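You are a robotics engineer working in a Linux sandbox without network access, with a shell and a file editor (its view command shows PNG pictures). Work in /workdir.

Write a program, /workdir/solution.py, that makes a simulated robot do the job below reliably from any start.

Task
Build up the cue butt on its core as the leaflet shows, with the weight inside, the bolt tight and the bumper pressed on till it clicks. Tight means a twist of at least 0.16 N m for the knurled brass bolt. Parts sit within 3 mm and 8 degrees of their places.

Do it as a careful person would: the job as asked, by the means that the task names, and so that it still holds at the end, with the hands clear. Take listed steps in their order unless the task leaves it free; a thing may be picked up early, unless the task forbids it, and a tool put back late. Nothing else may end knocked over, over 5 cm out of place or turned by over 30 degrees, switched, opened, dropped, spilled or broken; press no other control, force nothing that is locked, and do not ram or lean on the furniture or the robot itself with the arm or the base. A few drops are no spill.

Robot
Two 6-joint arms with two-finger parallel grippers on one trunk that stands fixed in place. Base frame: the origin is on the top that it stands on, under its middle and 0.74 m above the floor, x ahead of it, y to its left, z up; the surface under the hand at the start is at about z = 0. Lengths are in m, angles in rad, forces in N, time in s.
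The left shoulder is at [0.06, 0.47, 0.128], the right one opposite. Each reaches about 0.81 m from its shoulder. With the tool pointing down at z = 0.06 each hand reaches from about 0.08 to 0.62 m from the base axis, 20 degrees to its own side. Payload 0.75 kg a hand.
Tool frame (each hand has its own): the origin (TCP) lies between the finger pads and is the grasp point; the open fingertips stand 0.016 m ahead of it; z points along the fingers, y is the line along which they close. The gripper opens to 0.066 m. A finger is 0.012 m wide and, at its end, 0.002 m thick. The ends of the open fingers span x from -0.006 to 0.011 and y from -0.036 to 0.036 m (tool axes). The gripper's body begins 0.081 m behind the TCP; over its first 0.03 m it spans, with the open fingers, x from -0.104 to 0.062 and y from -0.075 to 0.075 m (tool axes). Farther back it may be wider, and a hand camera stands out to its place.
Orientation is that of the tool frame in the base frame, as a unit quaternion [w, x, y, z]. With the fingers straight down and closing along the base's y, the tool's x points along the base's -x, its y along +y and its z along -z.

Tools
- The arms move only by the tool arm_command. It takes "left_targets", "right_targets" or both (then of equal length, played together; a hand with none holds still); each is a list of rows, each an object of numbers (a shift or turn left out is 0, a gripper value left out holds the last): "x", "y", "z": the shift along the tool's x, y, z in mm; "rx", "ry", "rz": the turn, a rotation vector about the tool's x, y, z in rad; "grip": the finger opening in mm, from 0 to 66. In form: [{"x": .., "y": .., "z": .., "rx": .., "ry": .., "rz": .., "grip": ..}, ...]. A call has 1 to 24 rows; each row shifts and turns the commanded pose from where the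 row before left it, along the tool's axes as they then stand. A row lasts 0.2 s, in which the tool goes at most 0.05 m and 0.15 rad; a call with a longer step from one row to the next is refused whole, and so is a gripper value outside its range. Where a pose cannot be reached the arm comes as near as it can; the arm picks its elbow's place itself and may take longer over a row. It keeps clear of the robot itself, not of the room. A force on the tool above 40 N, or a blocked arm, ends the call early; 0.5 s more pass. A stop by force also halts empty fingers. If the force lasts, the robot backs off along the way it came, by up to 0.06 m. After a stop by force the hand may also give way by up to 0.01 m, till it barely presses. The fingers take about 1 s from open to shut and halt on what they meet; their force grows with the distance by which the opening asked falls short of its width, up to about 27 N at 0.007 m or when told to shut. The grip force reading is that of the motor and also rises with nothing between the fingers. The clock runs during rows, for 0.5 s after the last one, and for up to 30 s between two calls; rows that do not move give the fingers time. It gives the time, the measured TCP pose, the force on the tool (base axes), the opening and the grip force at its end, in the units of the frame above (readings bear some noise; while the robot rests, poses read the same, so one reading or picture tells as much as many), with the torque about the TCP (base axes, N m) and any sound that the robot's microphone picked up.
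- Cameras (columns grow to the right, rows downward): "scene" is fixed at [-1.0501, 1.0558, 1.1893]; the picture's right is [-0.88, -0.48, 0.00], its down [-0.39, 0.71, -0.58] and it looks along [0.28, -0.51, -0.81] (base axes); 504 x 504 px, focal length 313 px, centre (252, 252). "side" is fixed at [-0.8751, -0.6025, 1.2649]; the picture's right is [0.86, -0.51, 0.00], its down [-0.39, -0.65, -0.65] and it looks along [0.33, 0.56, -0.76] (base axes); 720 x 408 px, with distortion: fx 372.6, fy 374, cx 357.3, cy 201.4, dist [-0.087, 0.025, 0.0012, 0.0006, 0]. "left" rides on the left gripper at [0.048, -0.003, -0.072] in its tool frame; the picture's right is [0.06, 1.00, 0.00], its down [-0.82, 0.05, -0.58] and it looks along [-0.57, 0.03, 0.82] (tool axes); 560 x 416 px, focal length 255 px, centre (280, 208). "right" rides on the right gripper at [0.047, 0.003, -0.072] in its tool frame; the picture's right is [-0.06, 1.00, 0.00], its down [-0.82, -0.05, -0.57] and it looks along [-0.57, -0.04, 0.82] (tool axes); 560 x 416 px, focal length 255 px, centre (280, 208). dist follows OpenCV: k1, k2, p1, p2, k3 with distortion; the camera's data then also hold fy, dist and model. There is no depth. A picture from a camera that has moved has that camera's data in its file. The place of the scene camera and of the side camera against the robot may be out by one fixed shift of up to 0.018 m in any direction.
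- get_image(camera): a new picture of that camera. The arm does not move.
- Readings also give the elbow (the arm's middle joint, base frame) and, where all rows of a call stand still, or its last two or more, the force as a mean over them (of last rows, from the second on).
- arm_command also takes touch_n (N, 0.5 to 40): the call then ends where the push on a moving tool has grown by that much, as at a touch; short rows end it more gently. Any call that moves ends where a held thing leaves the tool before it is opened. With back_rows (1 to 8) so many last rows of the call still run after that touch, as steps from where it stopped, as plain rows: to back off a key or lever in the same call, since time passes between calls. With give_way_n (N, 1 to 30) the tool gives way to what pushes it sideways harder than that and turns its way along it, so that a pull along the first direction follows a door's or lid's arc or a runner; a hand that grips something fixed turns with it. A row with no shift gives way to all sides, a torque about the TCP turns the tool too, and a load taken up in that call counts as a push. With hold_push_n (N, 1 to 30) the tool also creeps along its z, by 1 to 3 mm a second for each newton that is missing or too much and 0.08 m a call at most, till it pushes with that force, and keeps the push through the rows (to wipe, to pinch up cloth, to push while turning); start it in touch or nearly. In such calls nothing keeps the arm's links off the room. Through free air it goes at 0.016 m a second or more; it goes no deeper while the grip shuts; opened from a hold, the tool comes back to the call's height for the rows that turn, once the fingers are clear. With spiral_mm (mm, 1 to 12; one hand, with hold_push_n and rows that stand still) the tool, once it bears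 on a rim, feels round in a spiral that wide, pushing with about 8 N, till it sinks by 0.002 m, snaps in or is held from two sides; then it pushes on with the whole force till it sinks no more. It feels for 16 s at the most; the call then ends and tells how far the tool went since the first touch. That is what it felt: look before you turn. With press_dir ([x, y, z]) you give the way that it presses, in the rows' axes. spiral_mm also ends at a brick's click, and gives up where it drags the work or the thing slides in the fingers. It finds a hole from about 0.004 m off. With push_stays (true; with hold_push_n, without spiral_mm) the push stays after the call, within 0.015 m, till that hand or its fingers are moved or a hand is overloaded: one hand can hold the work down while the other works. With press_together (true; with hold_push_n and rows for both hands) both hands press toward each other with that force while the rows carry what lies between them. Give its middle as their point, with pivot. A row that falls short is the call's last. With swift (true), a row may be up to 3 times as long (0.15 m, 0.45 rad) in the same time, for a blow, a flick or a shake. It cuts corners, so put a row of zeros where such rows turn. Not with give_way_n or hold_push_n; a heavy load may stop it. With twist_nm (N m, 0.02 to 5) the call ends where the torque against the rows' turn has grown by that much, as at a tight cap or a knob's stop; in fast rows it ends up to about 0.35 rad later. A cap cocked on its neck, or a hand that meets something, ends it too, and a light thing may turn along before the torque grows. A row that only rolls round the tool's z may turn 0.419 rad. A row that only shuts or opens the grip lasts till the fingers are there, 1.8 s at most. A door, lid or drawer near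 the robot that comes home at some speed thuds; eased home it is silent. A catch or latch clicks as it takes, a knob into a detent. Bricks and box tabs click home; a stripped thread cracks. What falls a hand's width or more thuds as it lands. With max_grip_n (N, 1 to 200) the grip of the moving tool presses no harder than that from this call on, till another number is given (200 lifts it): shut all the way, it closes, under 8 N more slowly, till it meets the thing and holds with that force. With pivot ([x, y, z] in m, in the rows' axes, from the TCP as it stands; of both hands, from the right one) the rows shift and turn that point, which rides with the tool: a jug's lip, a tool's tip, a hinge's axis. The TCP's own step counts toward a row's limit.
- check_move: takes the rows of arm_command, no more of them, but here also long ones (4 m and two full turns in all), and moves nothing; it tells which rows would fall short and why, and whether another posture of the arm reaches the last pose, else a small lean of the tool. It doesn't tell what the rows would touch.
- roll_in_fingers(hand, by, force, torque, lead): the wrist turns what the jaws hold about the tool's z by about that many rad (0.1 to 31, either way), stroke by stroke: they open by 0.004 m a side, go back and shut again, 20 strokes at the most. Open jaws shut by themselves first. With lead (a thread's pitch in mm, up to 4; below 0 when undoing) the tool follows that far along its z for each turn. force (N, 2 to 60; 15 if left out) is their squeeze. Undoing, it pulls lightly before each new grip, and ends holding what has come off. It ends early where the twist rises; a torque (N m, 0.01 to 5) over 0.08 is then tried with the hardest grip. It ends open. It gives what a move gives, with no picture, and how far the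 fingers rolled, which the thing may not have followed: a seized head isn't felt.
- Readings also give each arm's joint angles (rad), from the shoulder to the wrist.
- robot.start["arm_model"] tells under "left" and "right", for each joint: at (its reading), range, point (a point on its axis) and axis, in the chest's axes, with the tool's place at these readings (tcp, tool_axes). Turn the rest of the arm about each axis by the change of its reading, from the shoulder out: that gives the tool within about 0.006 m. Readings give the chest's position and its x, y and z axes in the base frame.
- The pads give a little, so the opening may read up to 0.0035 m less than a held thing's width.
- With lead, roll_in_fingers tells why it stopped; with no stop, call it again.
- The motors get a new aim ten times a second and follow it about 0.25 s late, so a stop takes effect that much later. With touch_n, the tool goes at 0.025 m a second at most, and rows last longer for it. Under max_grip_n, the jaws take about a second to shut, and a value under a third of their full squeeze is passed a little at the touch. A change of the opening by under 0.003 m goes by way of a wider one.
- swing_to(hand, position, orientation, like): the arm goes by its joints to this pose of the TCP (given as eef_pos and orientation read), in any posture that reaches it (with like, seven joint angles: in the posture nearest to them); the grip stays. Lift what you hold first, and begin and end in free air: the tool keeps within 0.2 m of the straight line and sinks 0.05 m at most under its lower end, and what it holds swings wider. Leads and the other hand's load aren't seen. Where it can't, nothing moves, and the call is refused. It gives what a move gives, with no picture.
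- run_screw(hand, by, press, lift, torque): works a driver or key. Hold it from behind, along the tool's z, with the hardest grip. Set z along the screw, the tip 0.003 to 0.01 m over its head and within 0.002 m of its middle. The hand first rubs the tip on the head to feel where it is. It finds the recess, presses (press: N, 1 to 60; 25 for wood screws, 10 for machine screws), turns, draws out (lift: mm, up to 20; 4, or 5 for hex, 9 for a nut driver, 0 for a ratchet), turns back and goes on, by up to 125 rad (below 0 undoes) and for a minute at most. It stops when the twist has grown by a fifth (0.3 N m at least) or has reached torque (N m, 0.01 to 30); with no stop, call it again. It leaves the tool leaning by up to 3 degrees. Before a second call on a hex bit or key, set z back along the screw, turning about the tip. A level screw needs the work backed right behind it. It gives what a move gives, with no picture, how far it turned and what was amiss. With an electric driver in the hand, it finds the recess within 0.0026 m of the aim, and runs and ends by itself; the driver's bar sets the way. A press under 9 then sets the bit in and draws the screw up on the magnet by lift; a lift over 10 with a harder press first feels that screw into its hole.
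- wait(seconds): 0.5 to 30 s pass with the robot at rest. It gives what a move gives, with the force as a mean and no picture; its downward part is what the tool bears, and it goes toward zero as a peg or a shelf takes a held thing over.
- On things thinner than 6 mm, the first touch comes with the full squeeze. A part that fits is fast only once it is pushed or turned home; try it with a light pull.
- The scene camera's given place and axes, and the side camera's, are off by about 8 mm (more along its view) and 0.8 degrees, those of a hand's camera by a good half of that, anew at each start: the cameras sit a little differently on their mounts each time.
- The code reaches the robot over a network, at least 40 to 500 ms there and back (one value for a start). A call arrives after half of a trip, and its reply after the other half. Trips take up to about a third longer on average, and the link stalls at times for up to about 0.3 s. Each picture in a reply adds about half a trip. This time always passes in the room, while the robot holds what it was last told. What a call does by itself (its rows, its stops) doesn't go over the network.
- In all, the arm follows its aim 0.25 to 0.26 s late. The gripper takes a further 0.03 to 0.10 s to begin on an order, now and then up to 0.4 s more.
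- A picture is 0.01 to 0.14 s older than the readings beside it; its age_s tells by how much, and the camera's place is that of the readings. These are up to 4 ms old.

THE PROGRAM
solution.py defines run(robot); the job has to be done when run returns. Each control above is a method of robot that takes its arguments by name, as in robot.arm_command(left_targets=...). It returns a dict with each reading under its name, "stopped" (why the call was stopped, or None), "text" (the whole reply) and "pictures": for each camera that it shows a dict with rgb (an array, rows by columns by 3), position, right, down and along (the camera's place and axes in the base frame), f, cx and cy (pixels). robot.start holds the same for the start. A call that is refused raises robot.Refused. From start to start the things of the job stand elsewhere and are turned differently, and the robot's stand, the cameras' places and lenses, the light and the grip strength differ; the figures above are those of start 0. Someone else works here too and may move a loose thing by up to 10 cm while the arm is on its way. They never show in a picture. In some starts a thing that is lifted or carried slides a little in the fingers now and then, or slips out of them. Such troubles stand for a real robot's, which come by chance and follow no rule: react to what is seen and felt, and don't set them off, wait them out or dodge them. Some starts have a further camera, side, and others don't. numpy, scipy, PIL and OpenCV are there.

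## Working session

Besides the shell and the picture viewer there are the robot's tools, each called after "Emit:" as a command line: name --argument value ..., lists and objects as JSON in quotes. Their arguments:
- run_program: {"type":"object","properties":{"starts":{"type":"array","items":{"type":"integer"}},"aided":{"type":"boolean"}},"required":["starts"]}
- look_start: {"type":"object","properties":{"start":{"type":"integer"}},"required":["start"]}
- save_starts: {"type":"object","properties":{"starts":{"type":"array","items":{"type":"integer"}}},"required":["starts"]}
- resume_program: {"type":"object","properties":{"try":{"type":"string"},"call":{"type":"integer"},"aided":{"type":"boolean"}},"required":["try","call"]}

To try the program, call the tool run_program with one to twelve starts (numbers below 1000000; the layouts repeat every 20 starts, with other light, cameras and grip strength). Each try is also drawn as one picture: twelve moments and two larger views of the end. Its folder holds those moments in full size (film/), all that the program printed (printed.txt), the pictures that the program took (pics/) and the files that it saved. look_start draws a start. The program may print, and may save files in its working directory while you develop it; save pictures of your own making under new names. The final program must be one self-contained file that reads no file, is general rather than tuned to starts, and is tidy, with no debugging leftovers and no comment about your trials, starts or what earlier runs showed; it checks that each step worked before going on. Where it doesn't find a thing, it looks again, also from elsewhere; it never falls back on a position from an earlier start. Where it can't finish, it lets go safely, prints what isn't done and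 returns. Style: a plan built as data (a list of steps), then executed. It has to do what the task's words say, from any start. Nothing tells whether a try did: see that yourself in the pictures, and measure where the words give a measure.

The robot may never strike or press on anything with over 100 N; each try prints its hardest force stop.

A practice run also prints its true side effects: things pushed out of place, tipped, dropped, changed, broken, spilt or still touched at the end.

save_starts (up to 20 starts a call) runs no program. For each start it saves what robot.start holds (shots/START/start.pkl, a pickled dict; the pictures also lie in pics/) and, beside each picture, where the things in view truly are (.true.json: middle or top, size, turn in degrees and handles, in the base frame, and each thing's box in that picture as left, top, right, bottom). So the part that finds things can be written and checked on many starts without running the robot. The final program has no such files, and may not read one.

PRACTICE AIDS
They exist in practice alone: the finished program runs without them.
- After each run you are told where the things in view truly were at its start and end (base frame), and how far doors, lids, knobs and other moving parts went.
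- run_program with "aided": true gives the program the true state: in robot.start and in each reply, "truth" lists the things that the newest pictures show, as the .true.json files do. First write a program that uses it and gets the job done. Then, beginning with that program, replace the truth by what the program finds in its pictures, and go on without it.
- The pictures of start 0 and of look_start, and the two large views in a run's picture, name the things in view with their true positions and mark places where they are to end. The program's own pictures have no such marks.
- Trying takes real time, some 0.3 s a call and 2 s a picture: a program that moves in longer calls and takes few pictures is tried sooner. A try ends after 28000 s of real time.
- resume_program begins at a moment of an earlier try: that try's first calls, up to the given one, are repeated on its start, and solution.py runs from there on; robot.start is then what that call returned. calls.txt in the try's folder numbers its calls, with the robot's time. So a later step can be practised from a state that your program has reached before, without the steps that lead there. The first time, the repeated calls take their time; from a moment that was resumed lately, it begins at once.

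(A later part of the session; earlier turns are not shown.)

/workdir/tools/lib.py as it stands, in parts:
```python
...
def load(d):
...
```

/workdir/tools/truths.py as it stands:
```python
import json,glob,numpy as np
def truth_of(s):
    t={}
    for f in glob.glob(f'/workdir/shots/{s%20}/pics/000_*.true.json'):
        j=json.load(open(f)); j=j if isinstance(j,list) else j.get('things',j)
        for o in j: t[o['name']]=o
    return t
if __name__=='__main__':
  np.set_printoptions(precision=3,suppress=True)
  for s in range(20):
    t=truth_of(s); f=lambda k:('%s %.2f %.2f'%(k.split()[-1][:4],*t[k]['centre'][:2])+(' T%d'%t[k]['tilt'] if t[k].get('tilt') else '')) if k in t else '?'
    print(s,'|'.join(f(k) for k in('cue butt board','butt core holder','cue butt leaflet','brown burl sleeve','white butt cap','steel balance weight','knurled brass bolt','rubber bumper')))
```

View /workdir/v/a1.png

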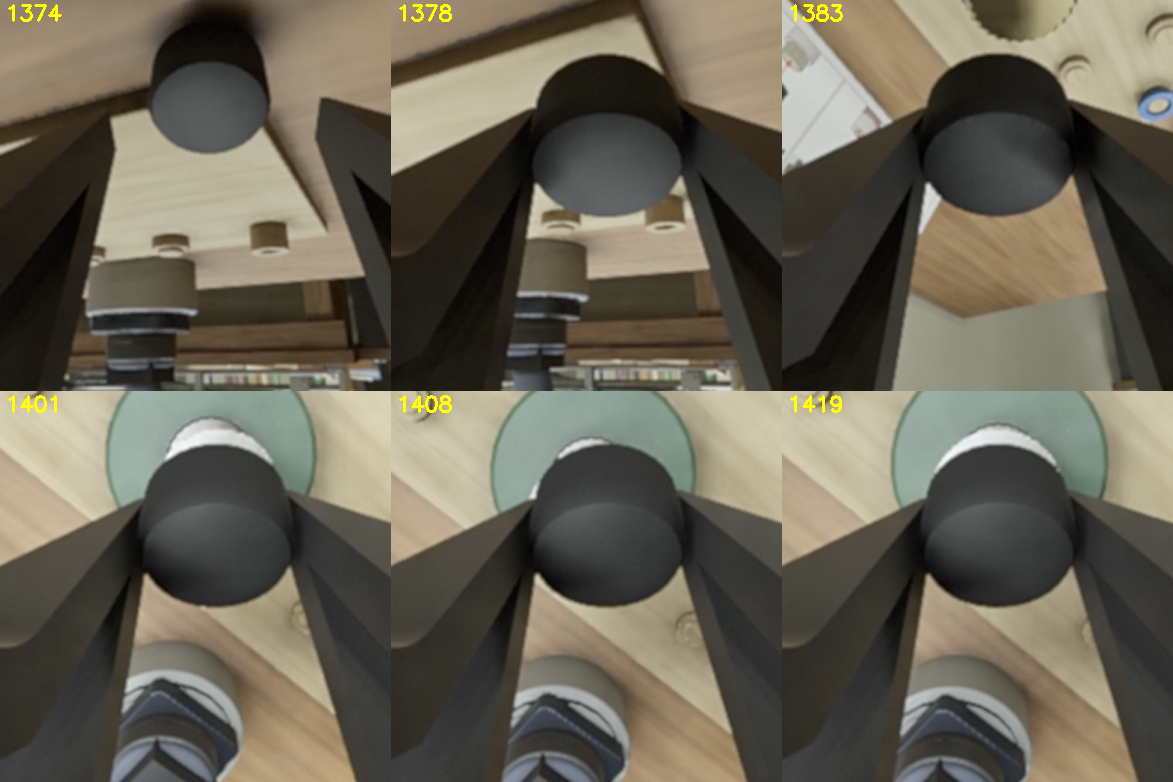

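View /workdir/v/a.png

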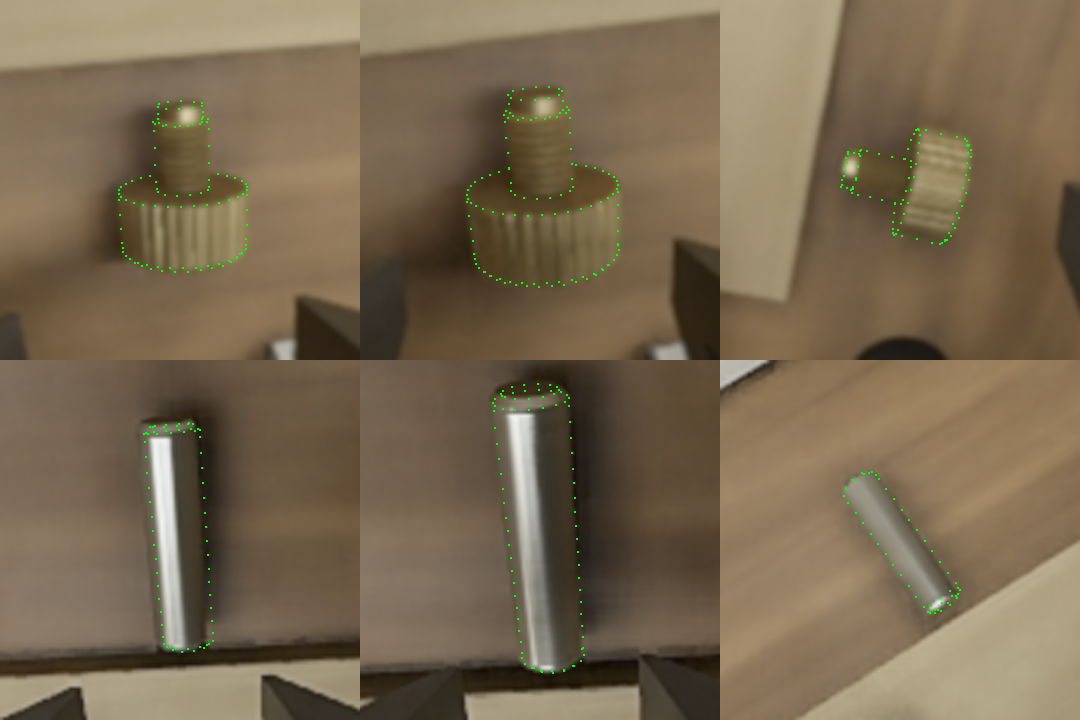

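```bash
cd /workdir; for s in 7 8 18; do echo "-- $s"; awk "/==== STEP 1 /{exit} 1" runs/020_start$s/notes.txt | grep "examined\|calibr\|survey\|LOOK\|SETB" | cut -c1-150 | head -16; done; grep -h calibrated runs/020_start*/notes.txt | cut -c1-120; cat > /tmp/t.py <<'EOF'
import pickle,numpy as np
for s in (19,7):
    log=pickle.load(open(f'runs/020_start{s}/log.pkl','rb')); k=0; last=-99
    for e in log[1:]:
        r=e['res']
        if r.get('stopped') and e['n']>last+25:
            side='left' if 'left_targets' in e['args'] or e['args'].get('hand')=='left' else 'right'; last=e['n']
            print(s,e['n'],e['kind'],e['tag'],side,np.round(r[side+'_eef_pos'],3),np.round(r[side+'_joint angles'],2),r['stopped'][:110]); k+=1
            if k>7: break
EOF
python /tmp/t.py
```

```text
-- 7
0 ==== STEP 0 survey the bench t 0
69 calibrated left 6 0.62 [-1.1 0.5 -0.5 2.5 -0.6 -2.9] [0.1 -0.8 -0.5]
69 calibrated right 6 0.60 [0.1 0.7 -0.5 -2.0 0.9 0.4] [1.2 -1.7 -0.0]
69 survey [167.5 89.8] 28 9 err[-0 -0 -0]T0
76 examined bumper [268.5 -174.6 10.7] bumper 0.41 19.42 err[-0 -1 -3]T23
83 examined sleeve [186.8 336.1 34.2] sleeve 0.45 0.61 err[2 -1 -3]T0
88 examined cap [88.2 -236.2 9.7] cap 0.64 0.48 err[-2 0 -1]T0
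92 examined bolt [55.8 -124.7 14.1] bolt 0.53 0.10 err[-1 -0 -0]T0
98 examined weight [-77.6 -22.3 20.2] weight 0.39 0.10 err[-4 1 4]T0
107 examined weight [215.3 -43.1 14.0] bolt 0.17 71.03 err[146 86 9]T0
122 LOOK FAILED left [31.8 352.7 95.0]
125 examined weight [-6.9 385.8 18.4] bolt 0.29 72.15 err[-71 505 -5]T0
129 examined weight [-77.4 383.1 18.7] sleeve 0.25 65.08 err[-259 41 -7]T0
133 examined weight [-103.7 411.5 19.2] bumper 0.40 110.31 err[-368 598 -16]T23
152 examined weight [117.9 -145.5 24.6] bolt 0.27 179.98 err[58 -24 9]T0
156 LOOK FAILED left [-63.8 379.7 95.0]
-- 8
0 ==== STEP 0 survey the bench t 0
55 calibrated left 6 0.62 [0.2 0.1 -0.7 -0.1 -0.3 -1.8] [0.3 -0.1 0.2]
55 calibrated right 6 0.60 [1.7 1.1 -1.1 -4.7 -1.8 5.0] [0.5 0.3 -0.4]
55 survey [328.4 38.5] 24 9 err[5 -1 -0]T0
63 examined cap [90.9 -66.9 12.4] cap 0.75 0.19 err[6 -1 -0]T0
68 examined sleeve [393.9 343.6 15.4] sleeve 0.68 90.30 err[5 0 1]T90
77 examined weight [147.5 85.3 19.9] weight 0.61 0.30 err[5 -1 -0]T0
83 examined bolt [410.2 -269.4 11.6] bolt 0.29 0.18 err[10 -0 -2]T0
88 examined bolt [270.9 -200.7 21.4] weight 0.36 91.91 err[130 -295 -7]T0
100 examined bolt [411.0 -270.3 14.6] bolt 0.43 0.13 err[8 1 -2]T0
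106 examined bumper [285.9 156.4 22.9] bumper 0.32 153.00 err[-108 261 1]T0
122 examined bumper [348.8 158.6 26.5] bumper 0.44 179.45 err[-43 258 -3]T0
143 examined bumper [-40.0 116.1 15.8] bolt 0.18 67.20 
147 examined bumper [-40.0 103.0 15.8] weight 0.17 89.27 err[-191 30 -6]T0
171 examined bumper [-16.7 58.3 14.3] bolt 0.14 49.86 
192 examined bumper [-38.4 156.3 17.2] bolt 0.18 87.38 
-- 18
0 ==== STEP 0 survey the bench t 0
50 calibrated left 8 0.65 [-0.3 -0.1 0.0 0.5 -0.0 0.7] [1.2 0.0 -0.7]
50 calibrated right 6 0.59 [-1.0 0.4 -0.7 2.3 1.4 -1.2] [1.0 -0.3 -1.8]
50 survey [316.0 39.8] 22 9 err[-2 -0 1]T0
56 examined sleeve [146.4 137.8 25.3] sleeve 0.63 0.15 err[-1 -1 0]T0
64 examined cap [186.0 -1.8 11.5] cap 0.59 0.26 err[-2 1 4]T0
70 examined bumper [445.3 -254.4 9.0] bumper 0.50 0.47 err[-2 1 -1]T0
74 examined bolt [422.4 -189.3 14.8] bolt 0.34 97.47 err[-9 10 -3]T90
82 examined weight [105.4 -75.9 19.9] weight 0.29 25.61 err[-11 -5 -1]T0
101 examined weight [103.4 -76.3 21.0] weight 0.31 0.38 err[-2 3 2]T0
109 examined bolt [421.3 -181.8 13.2] bolt 0.34 88.76 err[-1 0 1]T90
113 examined bolt [421.1 -199.9 9.1] bolt 0.47 88.66 err[-1 0 -1]T90
121 examined weight [88.0 -90.3 15.6] weight 0.27 18.35 err[-8 -3 -3]T0
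126 examined weight [261.0 214.5 29.3] weight 0.46 91.20 err[149 296 1]T0
130 examined weight [24.7 301.0 18.8] weight -0.02 0.01 err[-84 376 -1]T0
149 examined weight [104.9 -76.5 22.1] weight 0.24 0.31 err[-3 3 1]T0
57 calibrated left 6 0.67 [-0.4 -0.2 0.5 1.8 -1.3 2.5] [0.6 0.5 -0.3]
57 calibrated right 6 0.64 [-1.2 -0.1 -0.3 3.5 -0.7 0.3] [1.1 0.2 0.0]
56 calibrated left 8 0.67 [0.4 -0.1 0.2 -1.7 0.1 -0.5] [1.1 -0.0 -0.7]
56 calibrated right 6 0.62 [-1.2 -0.0 0.0 2.6 1.4 0.3] [1.8 -0.8 -2.0]
56 calibrated left 6 0.66 [-0.9 0.4 -0.5 2.2 -1.9 0.3] [1.2 0.3 -0.4]
56 calibrated right 6 0.66 [0.6 -0.2 -0.1 -2.4 -1.2 -0.1] [0.8 0.1 0.5]
56 calibrated left 6 0.67 [0.8 -0.5 0.5 -2.1 -1.2 -1.3] [1.0 -0.1 -1.1]
56 calibrated right 6 0.65 [0.6 0.3 -0.5 -1.6 -0.9 1.1] [0.3 -0.4 -0.5]
62 calibrated left 6 0.67 [0.9 0.2 0.2 -0.4 1.1 0.1] [0.4 0.9 -0.9]
62 calibrated right 6 0.67 [0.8 -0.1 -0.2 -0.3 -1.4 -1.3] [0.7 0.3 0.0]
50 calibrated left 7 0.67 [0.2 0.7 -0.7 0.2 1.3 0.8] [0.5 0.3 -1.0]
50 calibrated right 6 0.68 [0.6 0.3 -0.3 -1.6 0.4 -2.5] [0.9 -0.9 -0.9]
50 calibrated left 8 0.65 [-0.3 -0.1 0.0 0.5 -0.0 0.7] [1.2 0.0 -0.7]
50 calibrated right 6 0.59 [-1.0 0.4 -0.7 2.3 1.4 -1.2] [1.0 -0.3 -1.8]
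50 calibrated left 7 0.66 [-0.8 -0.1 -0.1 1.3 -0.3 0.7] [-0.2 -0.1 -0.0]
50 calibrated right 7 0.65 [-1.0 0.3 -0.5 1.7 1.7 -1.6] [1.4 -0.7 -0.8]
69 calibrated left 6 0.71 [-1.2 0.1 -0.4 2.2 -2.1 0.8] [0.7 -0.0 0.0]
69 calibrated right 6 0.69 [-1.4 -0.3 -0.2 2.8 0.4 -1.5] [2.1 0.3 0.7]
57 calibrated left 6 0.65 [-1.0 -0.1 0.1 3.2 -0.7 -2.1] [0.7 -0.1 -0.6]
57 calibrated right 6 0.64 [0.6 0.9 -0.6 -2.0 -0.7 -2.7] [1.1 0.1 -1.0]
69 calibrated left 6 0.62 [-1.1 0.5 -0.5 2.5 -0.6 -2.9] [0.1 -0.8 -0.5]
69 calibrated right 6 0.60 [0.1 0.7 -0.5 -2.0 0.9 0.4] [1.2 -1.7 -0.0]
55 calibrated left 6 0.62 [0.2 0.1 -0.7 -0.1 -0.3 -1.8] [0.3 -0.1 0.2]
55 calibrated right 6 0.60 [1.7 1.1 -1.1 -4.7 -1.8 5.0] [0.5 0.3 -0.4]
19 814 arm_command ('examine', 'weight') right [ 0.574 -0.299  0.177] [ 0.24  0.65  0.    0.79  0.23  1.63 -1.28] stopped in row 14 (right hand): the force on the tool passed its limit at 42 N (the readings are from after th
19 844 arm_command ('examine', 'weight') right [ 0.561 -0.324  0.223] [ 0.3   0.44  0.    1.   -0.04  1.49  0.11] stopped in row 16 (right hand): the force on the tool passed its limit at 40 N (the readings are from after th
19 871 arm_command ('examine', 'weight') right [ 0.562 -0.321  0.074] [0.16 0.45 0.   1.52 0.44 0.9  0.25] stopped in row 17 (right hand): the force on the tool passed its limit at 64 N (the readings are from after th
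19 898 arm_command ('examine', 'weight') left [0.537 0.461 0.242] [0.02 0.44 0.   0.9  0.01 1.79 0.2 ] stopped in row 4 (left hand): the force on the tool passed its limit at 56 N (the readings are from after the 
19 1059 arm_command ('examine', 'weight') right [ 0.572 -0.467  0.233] [ 0.01  0.64  0.    0.6  -0.02  1.89  1.34] stopped in row 21 (right hand): the force on the tool passed its limit at 50 N (the readings are from after th
19 1164 arm_command ('examine', 'weight') left [0.57  0.27  0.141] [ 0.28  0.7   0.    0.83  0.26  1.58 -0.98] stopped in row 6 (left hand): the force on the tool passed its limit at 40 N (the readings are from after the 
19 1197 arm_command ('examine', 'weight') left [0.553 0.275 0.222] [ 0.28  0.61  0.    0.71  0.27  1.73 -0.33] stopped in row 12 (left hand): the force on the tool passed its limit at 59 N (the readings are from after the
19 1223 arm_command ('examine', 'weight') left [0.568 0.413 0.12 ] [0.01 0.62 0.   1.04 0.26 1.55 1.36] stopped in row 4 (left hand): the force on the tool passed its limit at 40 N (the readings are from after the 
7 211 arm_command ('examine', 'weight') left [0.524 0.456 0.193] [0.01 0.38 0.   1.16 0.04 1.61 1.82] stopped in row 22 (left hand): the force on the tool passed its limit at 48 N (the readings are from after the
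7 401 arm_command ('examine', 'weight') left [0.23  0.652 0.206] [-0.85  0.07  0.    1.71  0.04  2.03  2.12] stopped in row 23 (left hand): the arm was blocked (forearm on something outside); the commanded pose is now t
7 428 arm_command ('examine', 'weight') right [ 0.522 -0.217  0.131] [ 0.46  0.59  0.    1.04  0.1   1.46 -0.79] stopped in row 3 (right hand): the force on the tool passed its limit at 62 N (the readings are from after the
7 848 arm_command ('examine', 'weight') left [0.523 0.467 0.203] [-0.01  0.38  0.    1.13  0.04  1.64  1.79] stopped in row 18 (left hand): the force on the tool passed its limit at 45 N (the readings are from after the
7 1342 arm_command ('stroke', 'bolt') left [0.152 0.092 0.199] [ 1.31  0.11  0.    1.53  0.04  1.51 -2.6 ] stopped in row 4 (left hand): the held thing left the tool; the commanded pose is now the measured one
```

```bash
cd /workdir/tools; python truths.py; cd ..; python - <<'EOF'
import cv2,numpy as np
ims=[cv2.resize(cv2.imread(f'shots/{s}/pics/000_scene.png')[90:420,90:420],None,fx=1.6,fy=1.6,interpolation=cv2.INTER_CUBIC) for s in (19,7,15,3)]
cv2.imwrite('v/a.png',np.vstack([np.hstack(ims[:2]),np.hstack(ims[2:])]))
EOF
```

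```text
0 boar 0.27 -0.02|hold 0.20 -0.03|leaf 0.54 -0.04|slee 0.10 0.15|cap 0.43 -0.31|weig 0.29 -0.00|bolt 0.34 -0.12|bump 0.29 -0.18
1 ?|hold 0.19 -0.07|?|slee 0.24 0.25|cap 0.28 0.03 T21|weig 0.29 0.08|?|bump 0.06 -0.09 T21
2 boar 0.32 0.04|hold 0.30 0.04|leaf 0.60 0.03|slee 0.34 0.38|cap 0.41 0.01|weig 0.42 0.23|bolt 0.39 -0.24|bump 0.16 0.07
3 ?|hold 0.07 -0.27|leaf 0.45 0.13|slee 0.16 0.05|cap 0.24 -0.12|weig 0.05 0.18|bolt 0.24 0.09|bump 0.28 -0.24
4 boar 0.22 -0.01|hold 0.20 -0.01|leaf 0.47 0.11|slee 0.06 0.10|cap 0.32 -0.24 T25|weig 0.26 -0.35|bolt 0.30 -0.33|bump 0.35 -0.04 T169
5 ?|hold 0.21 -0.00|?|slee 0.14 0.25|cap 0.18 -0.35|weig 0.26 -0.31|?|bump 0.30 -0.38
6 boar 0.17 0.08|hold 0.16 0.08|leaf 0.44 0.16|slee 0.17 0.38|cap 0.23 -0.18|weig 0.26 0.08|bolt 0.26 -0.10|bump 0.32 -0.15
7 boar 0.17 0.09|hold 0.15 0.09|leaf 0.42 0.13|slee 0.18 0.34|cap 0.09 -0.24|weig -0.07 -0.03|bolt 0.06 -0.12|bump 0.27 -0.17 T23
8 boar 0.32 0.04|hold 0.31 0.04|leaf 0.58 0.04|slee 0.39 0.34 T90|cap 0.09 -0.07|weig 0.14 0.09|bolt 0.40 -0.27|bump 0.39 -0.10
9 boar 0.17 0.09|hold 0.15 0.09|leaf 0.42 -0.03|slee 0.02 0.11|cap 0.14 -0.24|weig 0.27 0.14|bolt 0.24 0.08|bump 0.03 -0.19
10 boar 0.32 0.04|hold 0.26 0.05|leaf 0.56 -0.03|slee 0.40 0.01|cap 0.41 -0.21|weig 0.37 -0.27|bolt 0.38 -0.24 T62|bump 0.40 -0.16
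11 boar 0.22 0.04|hold 0.20 0.03|leaf 0.49 0.07|slee 0.30 0.15|cap 0.01 -0.14|weig 0.27 -0.17|bolt 0.23 -0.28|bump 0.32 -0.05 T23
12 boar 0.27 0.04|hold 0.25 0.04|leaf 0.54 -0.05|slee 0.10 0.16|cap 0.10 -0.25|weig 0.39 0.17|bolt 0.36 -0.15|bump 0.27 -0.28
13 boar 0.32 0.04|hold 0.30 0.04|leaf 0.58 0.13|slee 0.14 0.05|cap 0.20 0.03|weig 0.44 0.00 T90|bolt 0.20 -0.12|bump 0.31 -0.28
14 boar 0.32 0.04|hold 0.30 0.04|leaf 0.59 0.01|slee 0.40 0.08|cap 0.34 -0.24 T25|weig 0.44 -0.13 T90|bolt 0.42 -0.21|bump 0.15 -0.24
15 boar 0.32 0.04|hold 0.30 0.04|leaf 0.60 0.04|slee 0.54 0.32|cap 0.42 0.12 T28|weig 0.38 -0.05|?|bump 0.15 -0.01
16 boar 0.22 -0.06|hold 0.20 -0.06|leaf 0.50 -0.07|slee 0.35 0.02 T90|cap 0.11 -0.20 T26|?|bolt 0.28 -0.39|bump 0.29 -0.34 T24
17 boar 0.22 -0.01|hold 0.20 -0.01|leaf 0.49 0.04|slee 0.28 0.33|cap 0.06 -0.13|weig 0.15 -0.09|bolt 0.22 -0.32|bump 0.33 0.04 T18
18 boar 0.32 0.04|hold 0.30 0.04|leaf 0.56 0.04|slee 0.15 0.14|cap 0.19 -0.00|weig 0.11 -0.08|bolt 0.43 -0.19 T90|bump 0.45 -0.25
19 boar 0.22 -0.01|hold 0.20 -0.01|leaf 0.47 0.01|slee 0.35 0.15 T90|cap 0.35 -0.32|weig 0.30 -0.20|bolt 0.32 -0.09|bump 0.09 -0.03
```

View /workdir/v/a.png

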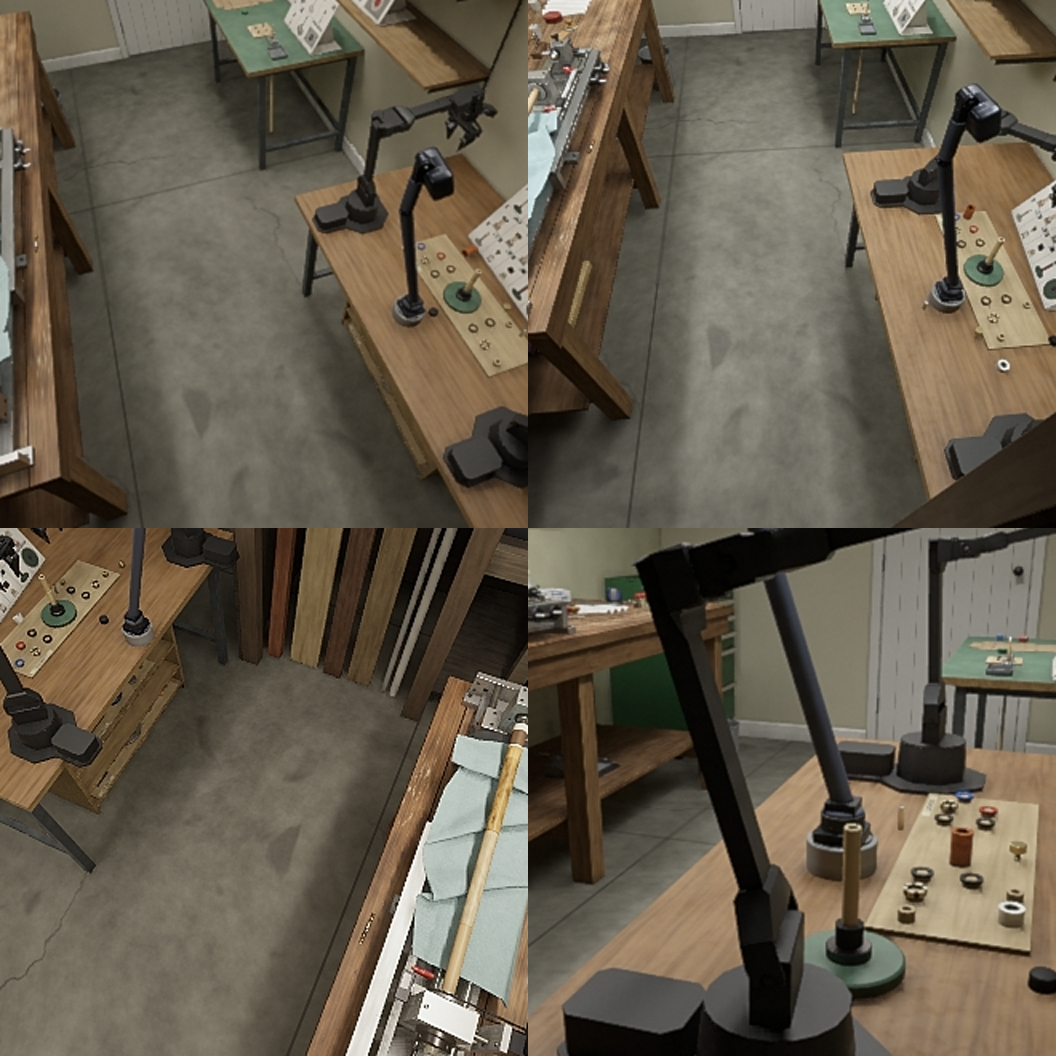

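```bash
cd /workdir; ls; wc -l src/*; cat tools/mk.sh; cat src/00* src/10_geometry.py src/15_shapes.py
```

```text
__pycache__
dev
old
pics
runs
shots
solution.py
src
start0
tools
v
   140 src/10_geometry.py
   114 src/15_shapes.py
   192 src/20_arm.py
   126 src/30_view.py
   165 src/40_calibrate.py
   146 src/60_fit.py
   187 src/70_scene.py
   205 src/80_search.py
   164 src/85_grasp.py
   230 src/88_scout.py
   420 src/90_job.py
  2089 total
#!/bin/bash
# mk.sh [RUN/sK] : development build;  mk.sh final : the clean program
cd /workdir
if [ "$1" = final ]; then cat src/*.py | grep -v '#dbg$' > solution.py
else cat src/*.py dev/truth.py dev/util.py > solution.py; [ -n "$1" ] && echo "RESUME='$1'" >> solution.py; cat dev/rec.py >> solution.py; fi
python tools/lint.py; python -m py_compile solution.py
"""Build up a cue butt on its core, with two arms and their hand cameras.

The arms are first calibrated against the parts board.  Every part is a body of revolution; it is
found by its colour and then measured by fitting its outline to the pictures, before it is gripped,
in the fingers, and on the core.  Lengths are in m and angles in rad unless said otherwise.
"""

from collections.abc import Callable
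from contextlib import suppress
from dataclasses import dataclass, field, replace
from functools import cached_property
from itertools import pairwise, product

import cv2
import numpy as np
from scipy.linalg import block_diag
from scipy.optimize import least_squares
from scipy.spatial.transform import Rotation

MM = 0.001
DEG = np.pi / 180
X, Y, Z = np.eye(3)


class Setback(Exception):
    """A move did not turn out as planned; the step may be tried again."""


# ------------------------------------------------------------------------------------- geometry


def unit(v):
    return v / (np.linalg.norm(v, axis=-1, keepdims=True) + 1e-12)


def dot(a, b):
    return np.sum(a * b, axis=-1)


def length(v):
    return np.linalg.norm(v, axis=-1)


def angle_between(a, b):
    return np.arccos(np.clip(dot(unit(a), unit(b)), -1, 1))


def heading(angle):
    """Level unit vector(s) at this angle from the x axis."""
    return np.stack([np.cos(angle), np.sin(angle), np.zeros(np.shape(angle))], axis=-1)


def axes_along(axis):
    """Axes whose z is this one and whose y is level."""
    level = unit(np.cross(Z, axis) + 1e-9 * Y)
    return np.column_stack([np.cross(level, axis), level, axis])


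def rotation(vector):
    return Rotation.from_rotvec(vector).as_matrix()


def rotation_vector(matrix):
    return Rotation.from_matrix(matrix).as_rotvec()


def about(axis, angle):
    """Rotation(s) about a coordinate axis, given as 0, 1 or 2."""
    i, j = (axis + 1) % 3, (axis + 2) % 3
    out = np.zeros(np.shape(angle) + (3, 3))
    out[..., axis, axis] = 1
    out[..., i, i] = out[..., j, j] = np.cos(angle)
    out[..., j, i] = np.sin(angle)
    out[..., i, j] = -np.sin(angle)
    return out


def frame(axes, origin):
    """Homogeneous transform(s)."""
    out = np.zeros(np.broadcast_shapes(np.shape(axes)[:-2], np.shape(origin)[:-1]) + (4, 4))
    out[..., :3, :3], out[..., :3, 3], out[..., 3, 3] = axes, origin, 1
    return out


def nudge(six):
    """The transform of a shift and a rotation vector."""
    return frame(rotation(six[3:]), six[:3])


def shifted(pose, shift):
    return frame(pose[..., :3, :3], pose[..., :3, 3] + shift)


def backed(pose, distance):
    """The pose drawn back along its own z."""
    return shifted(pose, -np.asarray(distance)[..., None] * pose[..., :3, 2])


def apply(pose, points):
    return points @ np.swapaxes(pose[..., :3, :3], -1, -2) + (pose[..., None, :3, 3] if pose.ndim > 2 else pose[:3, 3])


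def inverse(pose):
    return np.linalg.inv(pose)


def downward(yaw, lean=0.0):
    """Axes of a hand that points down, its camera looking toward yaw; lean < 0 points it that way too."""
    return about(2, yaw) @ about(1, np.pi + lean)


def distance_to_segment(points, a, b):
    along = np.clip(dot(points - a, b - a) / dot(b - a, b - a), 0, 1)
    return length(points - a - along[..., None] * (b - a))


def outside(beyond):
    """Signed distance from a box, given how far a point is beyond each pair of its faces."""
    return length(np.maximum(beyond, 0)) + np.minimum(beyond.max(axis=-1), 0)


@dataclass(frozen=True, eq=False)
class Place:
    """Where a body of revolution is: the middle of its foot and the direction of its upper end."""

    foot: np.ndarray
    axis: np.ndarray = field(default_factory=Z.copy)

    def moved(self, pose):
        return Place(apply(pose, self.foot), pose[:3, :3] @ self.axis)

    def point(self, height):
        return self.foot + height * self.axis

    def raised(self, height):
        return Place(self.point(height), self.axis)

    @property
    def tilt(self):
        return angle_between(self.axis, Z)


# --------------------------------------------------------------------------------------- things

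RING_RADIUS = 15.45 * MM
SEAT, CORE_HEIGHT = 56 * MM, 165 * MM  # where the first ring sits and the core ends, above the holder's foot
BOLT_SHANK = 14.2 * MM


@dataclass(frozen=True, eq=False)
class Shape:
    """A body of revolution: a pile of drums (radius, bottom, top) and further rims (radius, height)."""

    drums: np.ndarray
    rims: np.ndarray
    lowest: float = -np.inf  # edges below this height are not looked for

    @cached_property
    def height(self):
        return max([*self.drums[:, 2], *self.rims[:, 1]])

    @cached_property
    def radius(self):
        return self.drums[:, 0].max()

    def raised(self, height):
        return Shape(self.drums + [0, height, height], self.rims + [0, height])

    def joined(self, other):
        return Shape(np.vstack([self.drums, other.drums]), np.vstack([self.rims, other.rims]))


def turned(*drums, rims=()):
    """A shape from its sizes in mm."""
    return Shape(MM * np.array(drums, float), MM * np.reshape(rims, (-1, 2)))


def tube(height, hole):
    return turned((RING_RADIUS / MM, 0, height), rims=[(hole, 0), (hole, height)])


CORE_END = turned((9, 163, 163.6), rims=[(7.8, 165), (5.5, 165)])
SHAPES = {
    "black ring": tube(5, 10),
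    "checked ring": tube(8, 10.5),
    "red ring": tube(5, 10),
    "blue ring": tube(5, 10),
    "sleeve": tube(50, 10),
    "cap": tube(19.5, 9.3),
    "weight": turned((5, 1, 39), rims=[(3.8, 0), (3.8, 40)]),
    "bolt": turned((4, 0, 2.6), (4.9, 2.6, 14.2), (12, 14.2, 25.1), rims=[(11, 26.1)]),
    "bumper": turned((15.2, 1.3, 15.4), rims=[(13.9, 18), (13, 0)]),
    "holder": turned((61.8, 0, 14.5), (23.5, 14.5, 32.2), (15.45, 32.2, 56), (9, 56, 163.6), rims=CORE_END.rims / MM),
}


@dataclass(eq=False)
class Thing:
    kind: str
    place: Place
    shape: Shape = None

    def __post_init__(self):
        self.shape = self.shape or SHAPES[self.kind]

    @property
    def middle(self):
        return self.place.point(self.shape.height / 2)

    def at(self, place):
        return replace(self, place=place)

    def moved(self, pose):
        return self.at(self.place.moved(pose))

    def shifted(self, shift):
        return self.at(Place(self.place.foot + shift, self.place.axis))

    def pointed(self, axis):
        """Turned about its middle, so that it has this axis."""
        return self.at(Place(self.middle - axis * self.shape.height / 2, axis))

    def distance(self, points):
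        """Signed distance from its surface; holes count as filled."""
        offset = points - self.place.foot
        up = offset @ self.place.axis
        out = np.sqrt(np.maximum(dot(offset, offset) - up**2, 0))
        beyond = [(out - radius, np.maximum(bottom - up, up - top)) for radius, bottom, top in self.shape.drums]
        return outside(np.moveaxis(beyond, 1, -1)).min(axis=0)

    def spokes(self, count):
        return heading((np.arange(count) + 0.5) * 2 * np.pi / count) @ axes_along(self.place.axis).T

    def skin(self, count=8):
        """Points on its rims and half way between them."""
        rows = [(r, h) for r, bottom, top in self.shape.drums for h in (bottom, (bottom + top) / 2, top)]
        return np.vstack([self.place.point(h) + r * self.spokes(count) for r, h in rows])

    def may_hide(self, points, eye):
        size = np.hypot(self.shape.radius, self.shape.height / 2) + 2 * MM
        return np.any(distance_to_segment(self.middle, points, eye) < size)

    def hides(self, points, eye, shrink=0.25 * MM):
        """Whether it stands between the eye and each of these points."""
        offset, ray = points - self.place.foot, eye - points
        up, climb = offset @ self.place.axis, ray @ self.place.axis + 1e-12
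        a, b, c = dot(ray, ray) - climb**2 + 1e-12, dot(offset, ray) - up * climb, dot(offset, offset) - up**2
        hidden = np.zeros(np.shape(up), bool)
        for radius, bottom, top in self.shape.drums + shrink * np.array([-1, 1, -1]):
            spread = np.sqrt(np.maximum(b**2 - a * (c - radius**2), 0))
            ends = np.sort([(bottom - up) / climb, (top - up) / climb], axis=0)
            enter, leave = np.maximum((-b - spread) / a, ends[0]), np.minimum((-b + spread) / a, ends[1])
            hidden |= np.maximum(enter, 0) < np.minimum(leave, 1)
        return hiddencat: 'src/00*': No such file or directory
```

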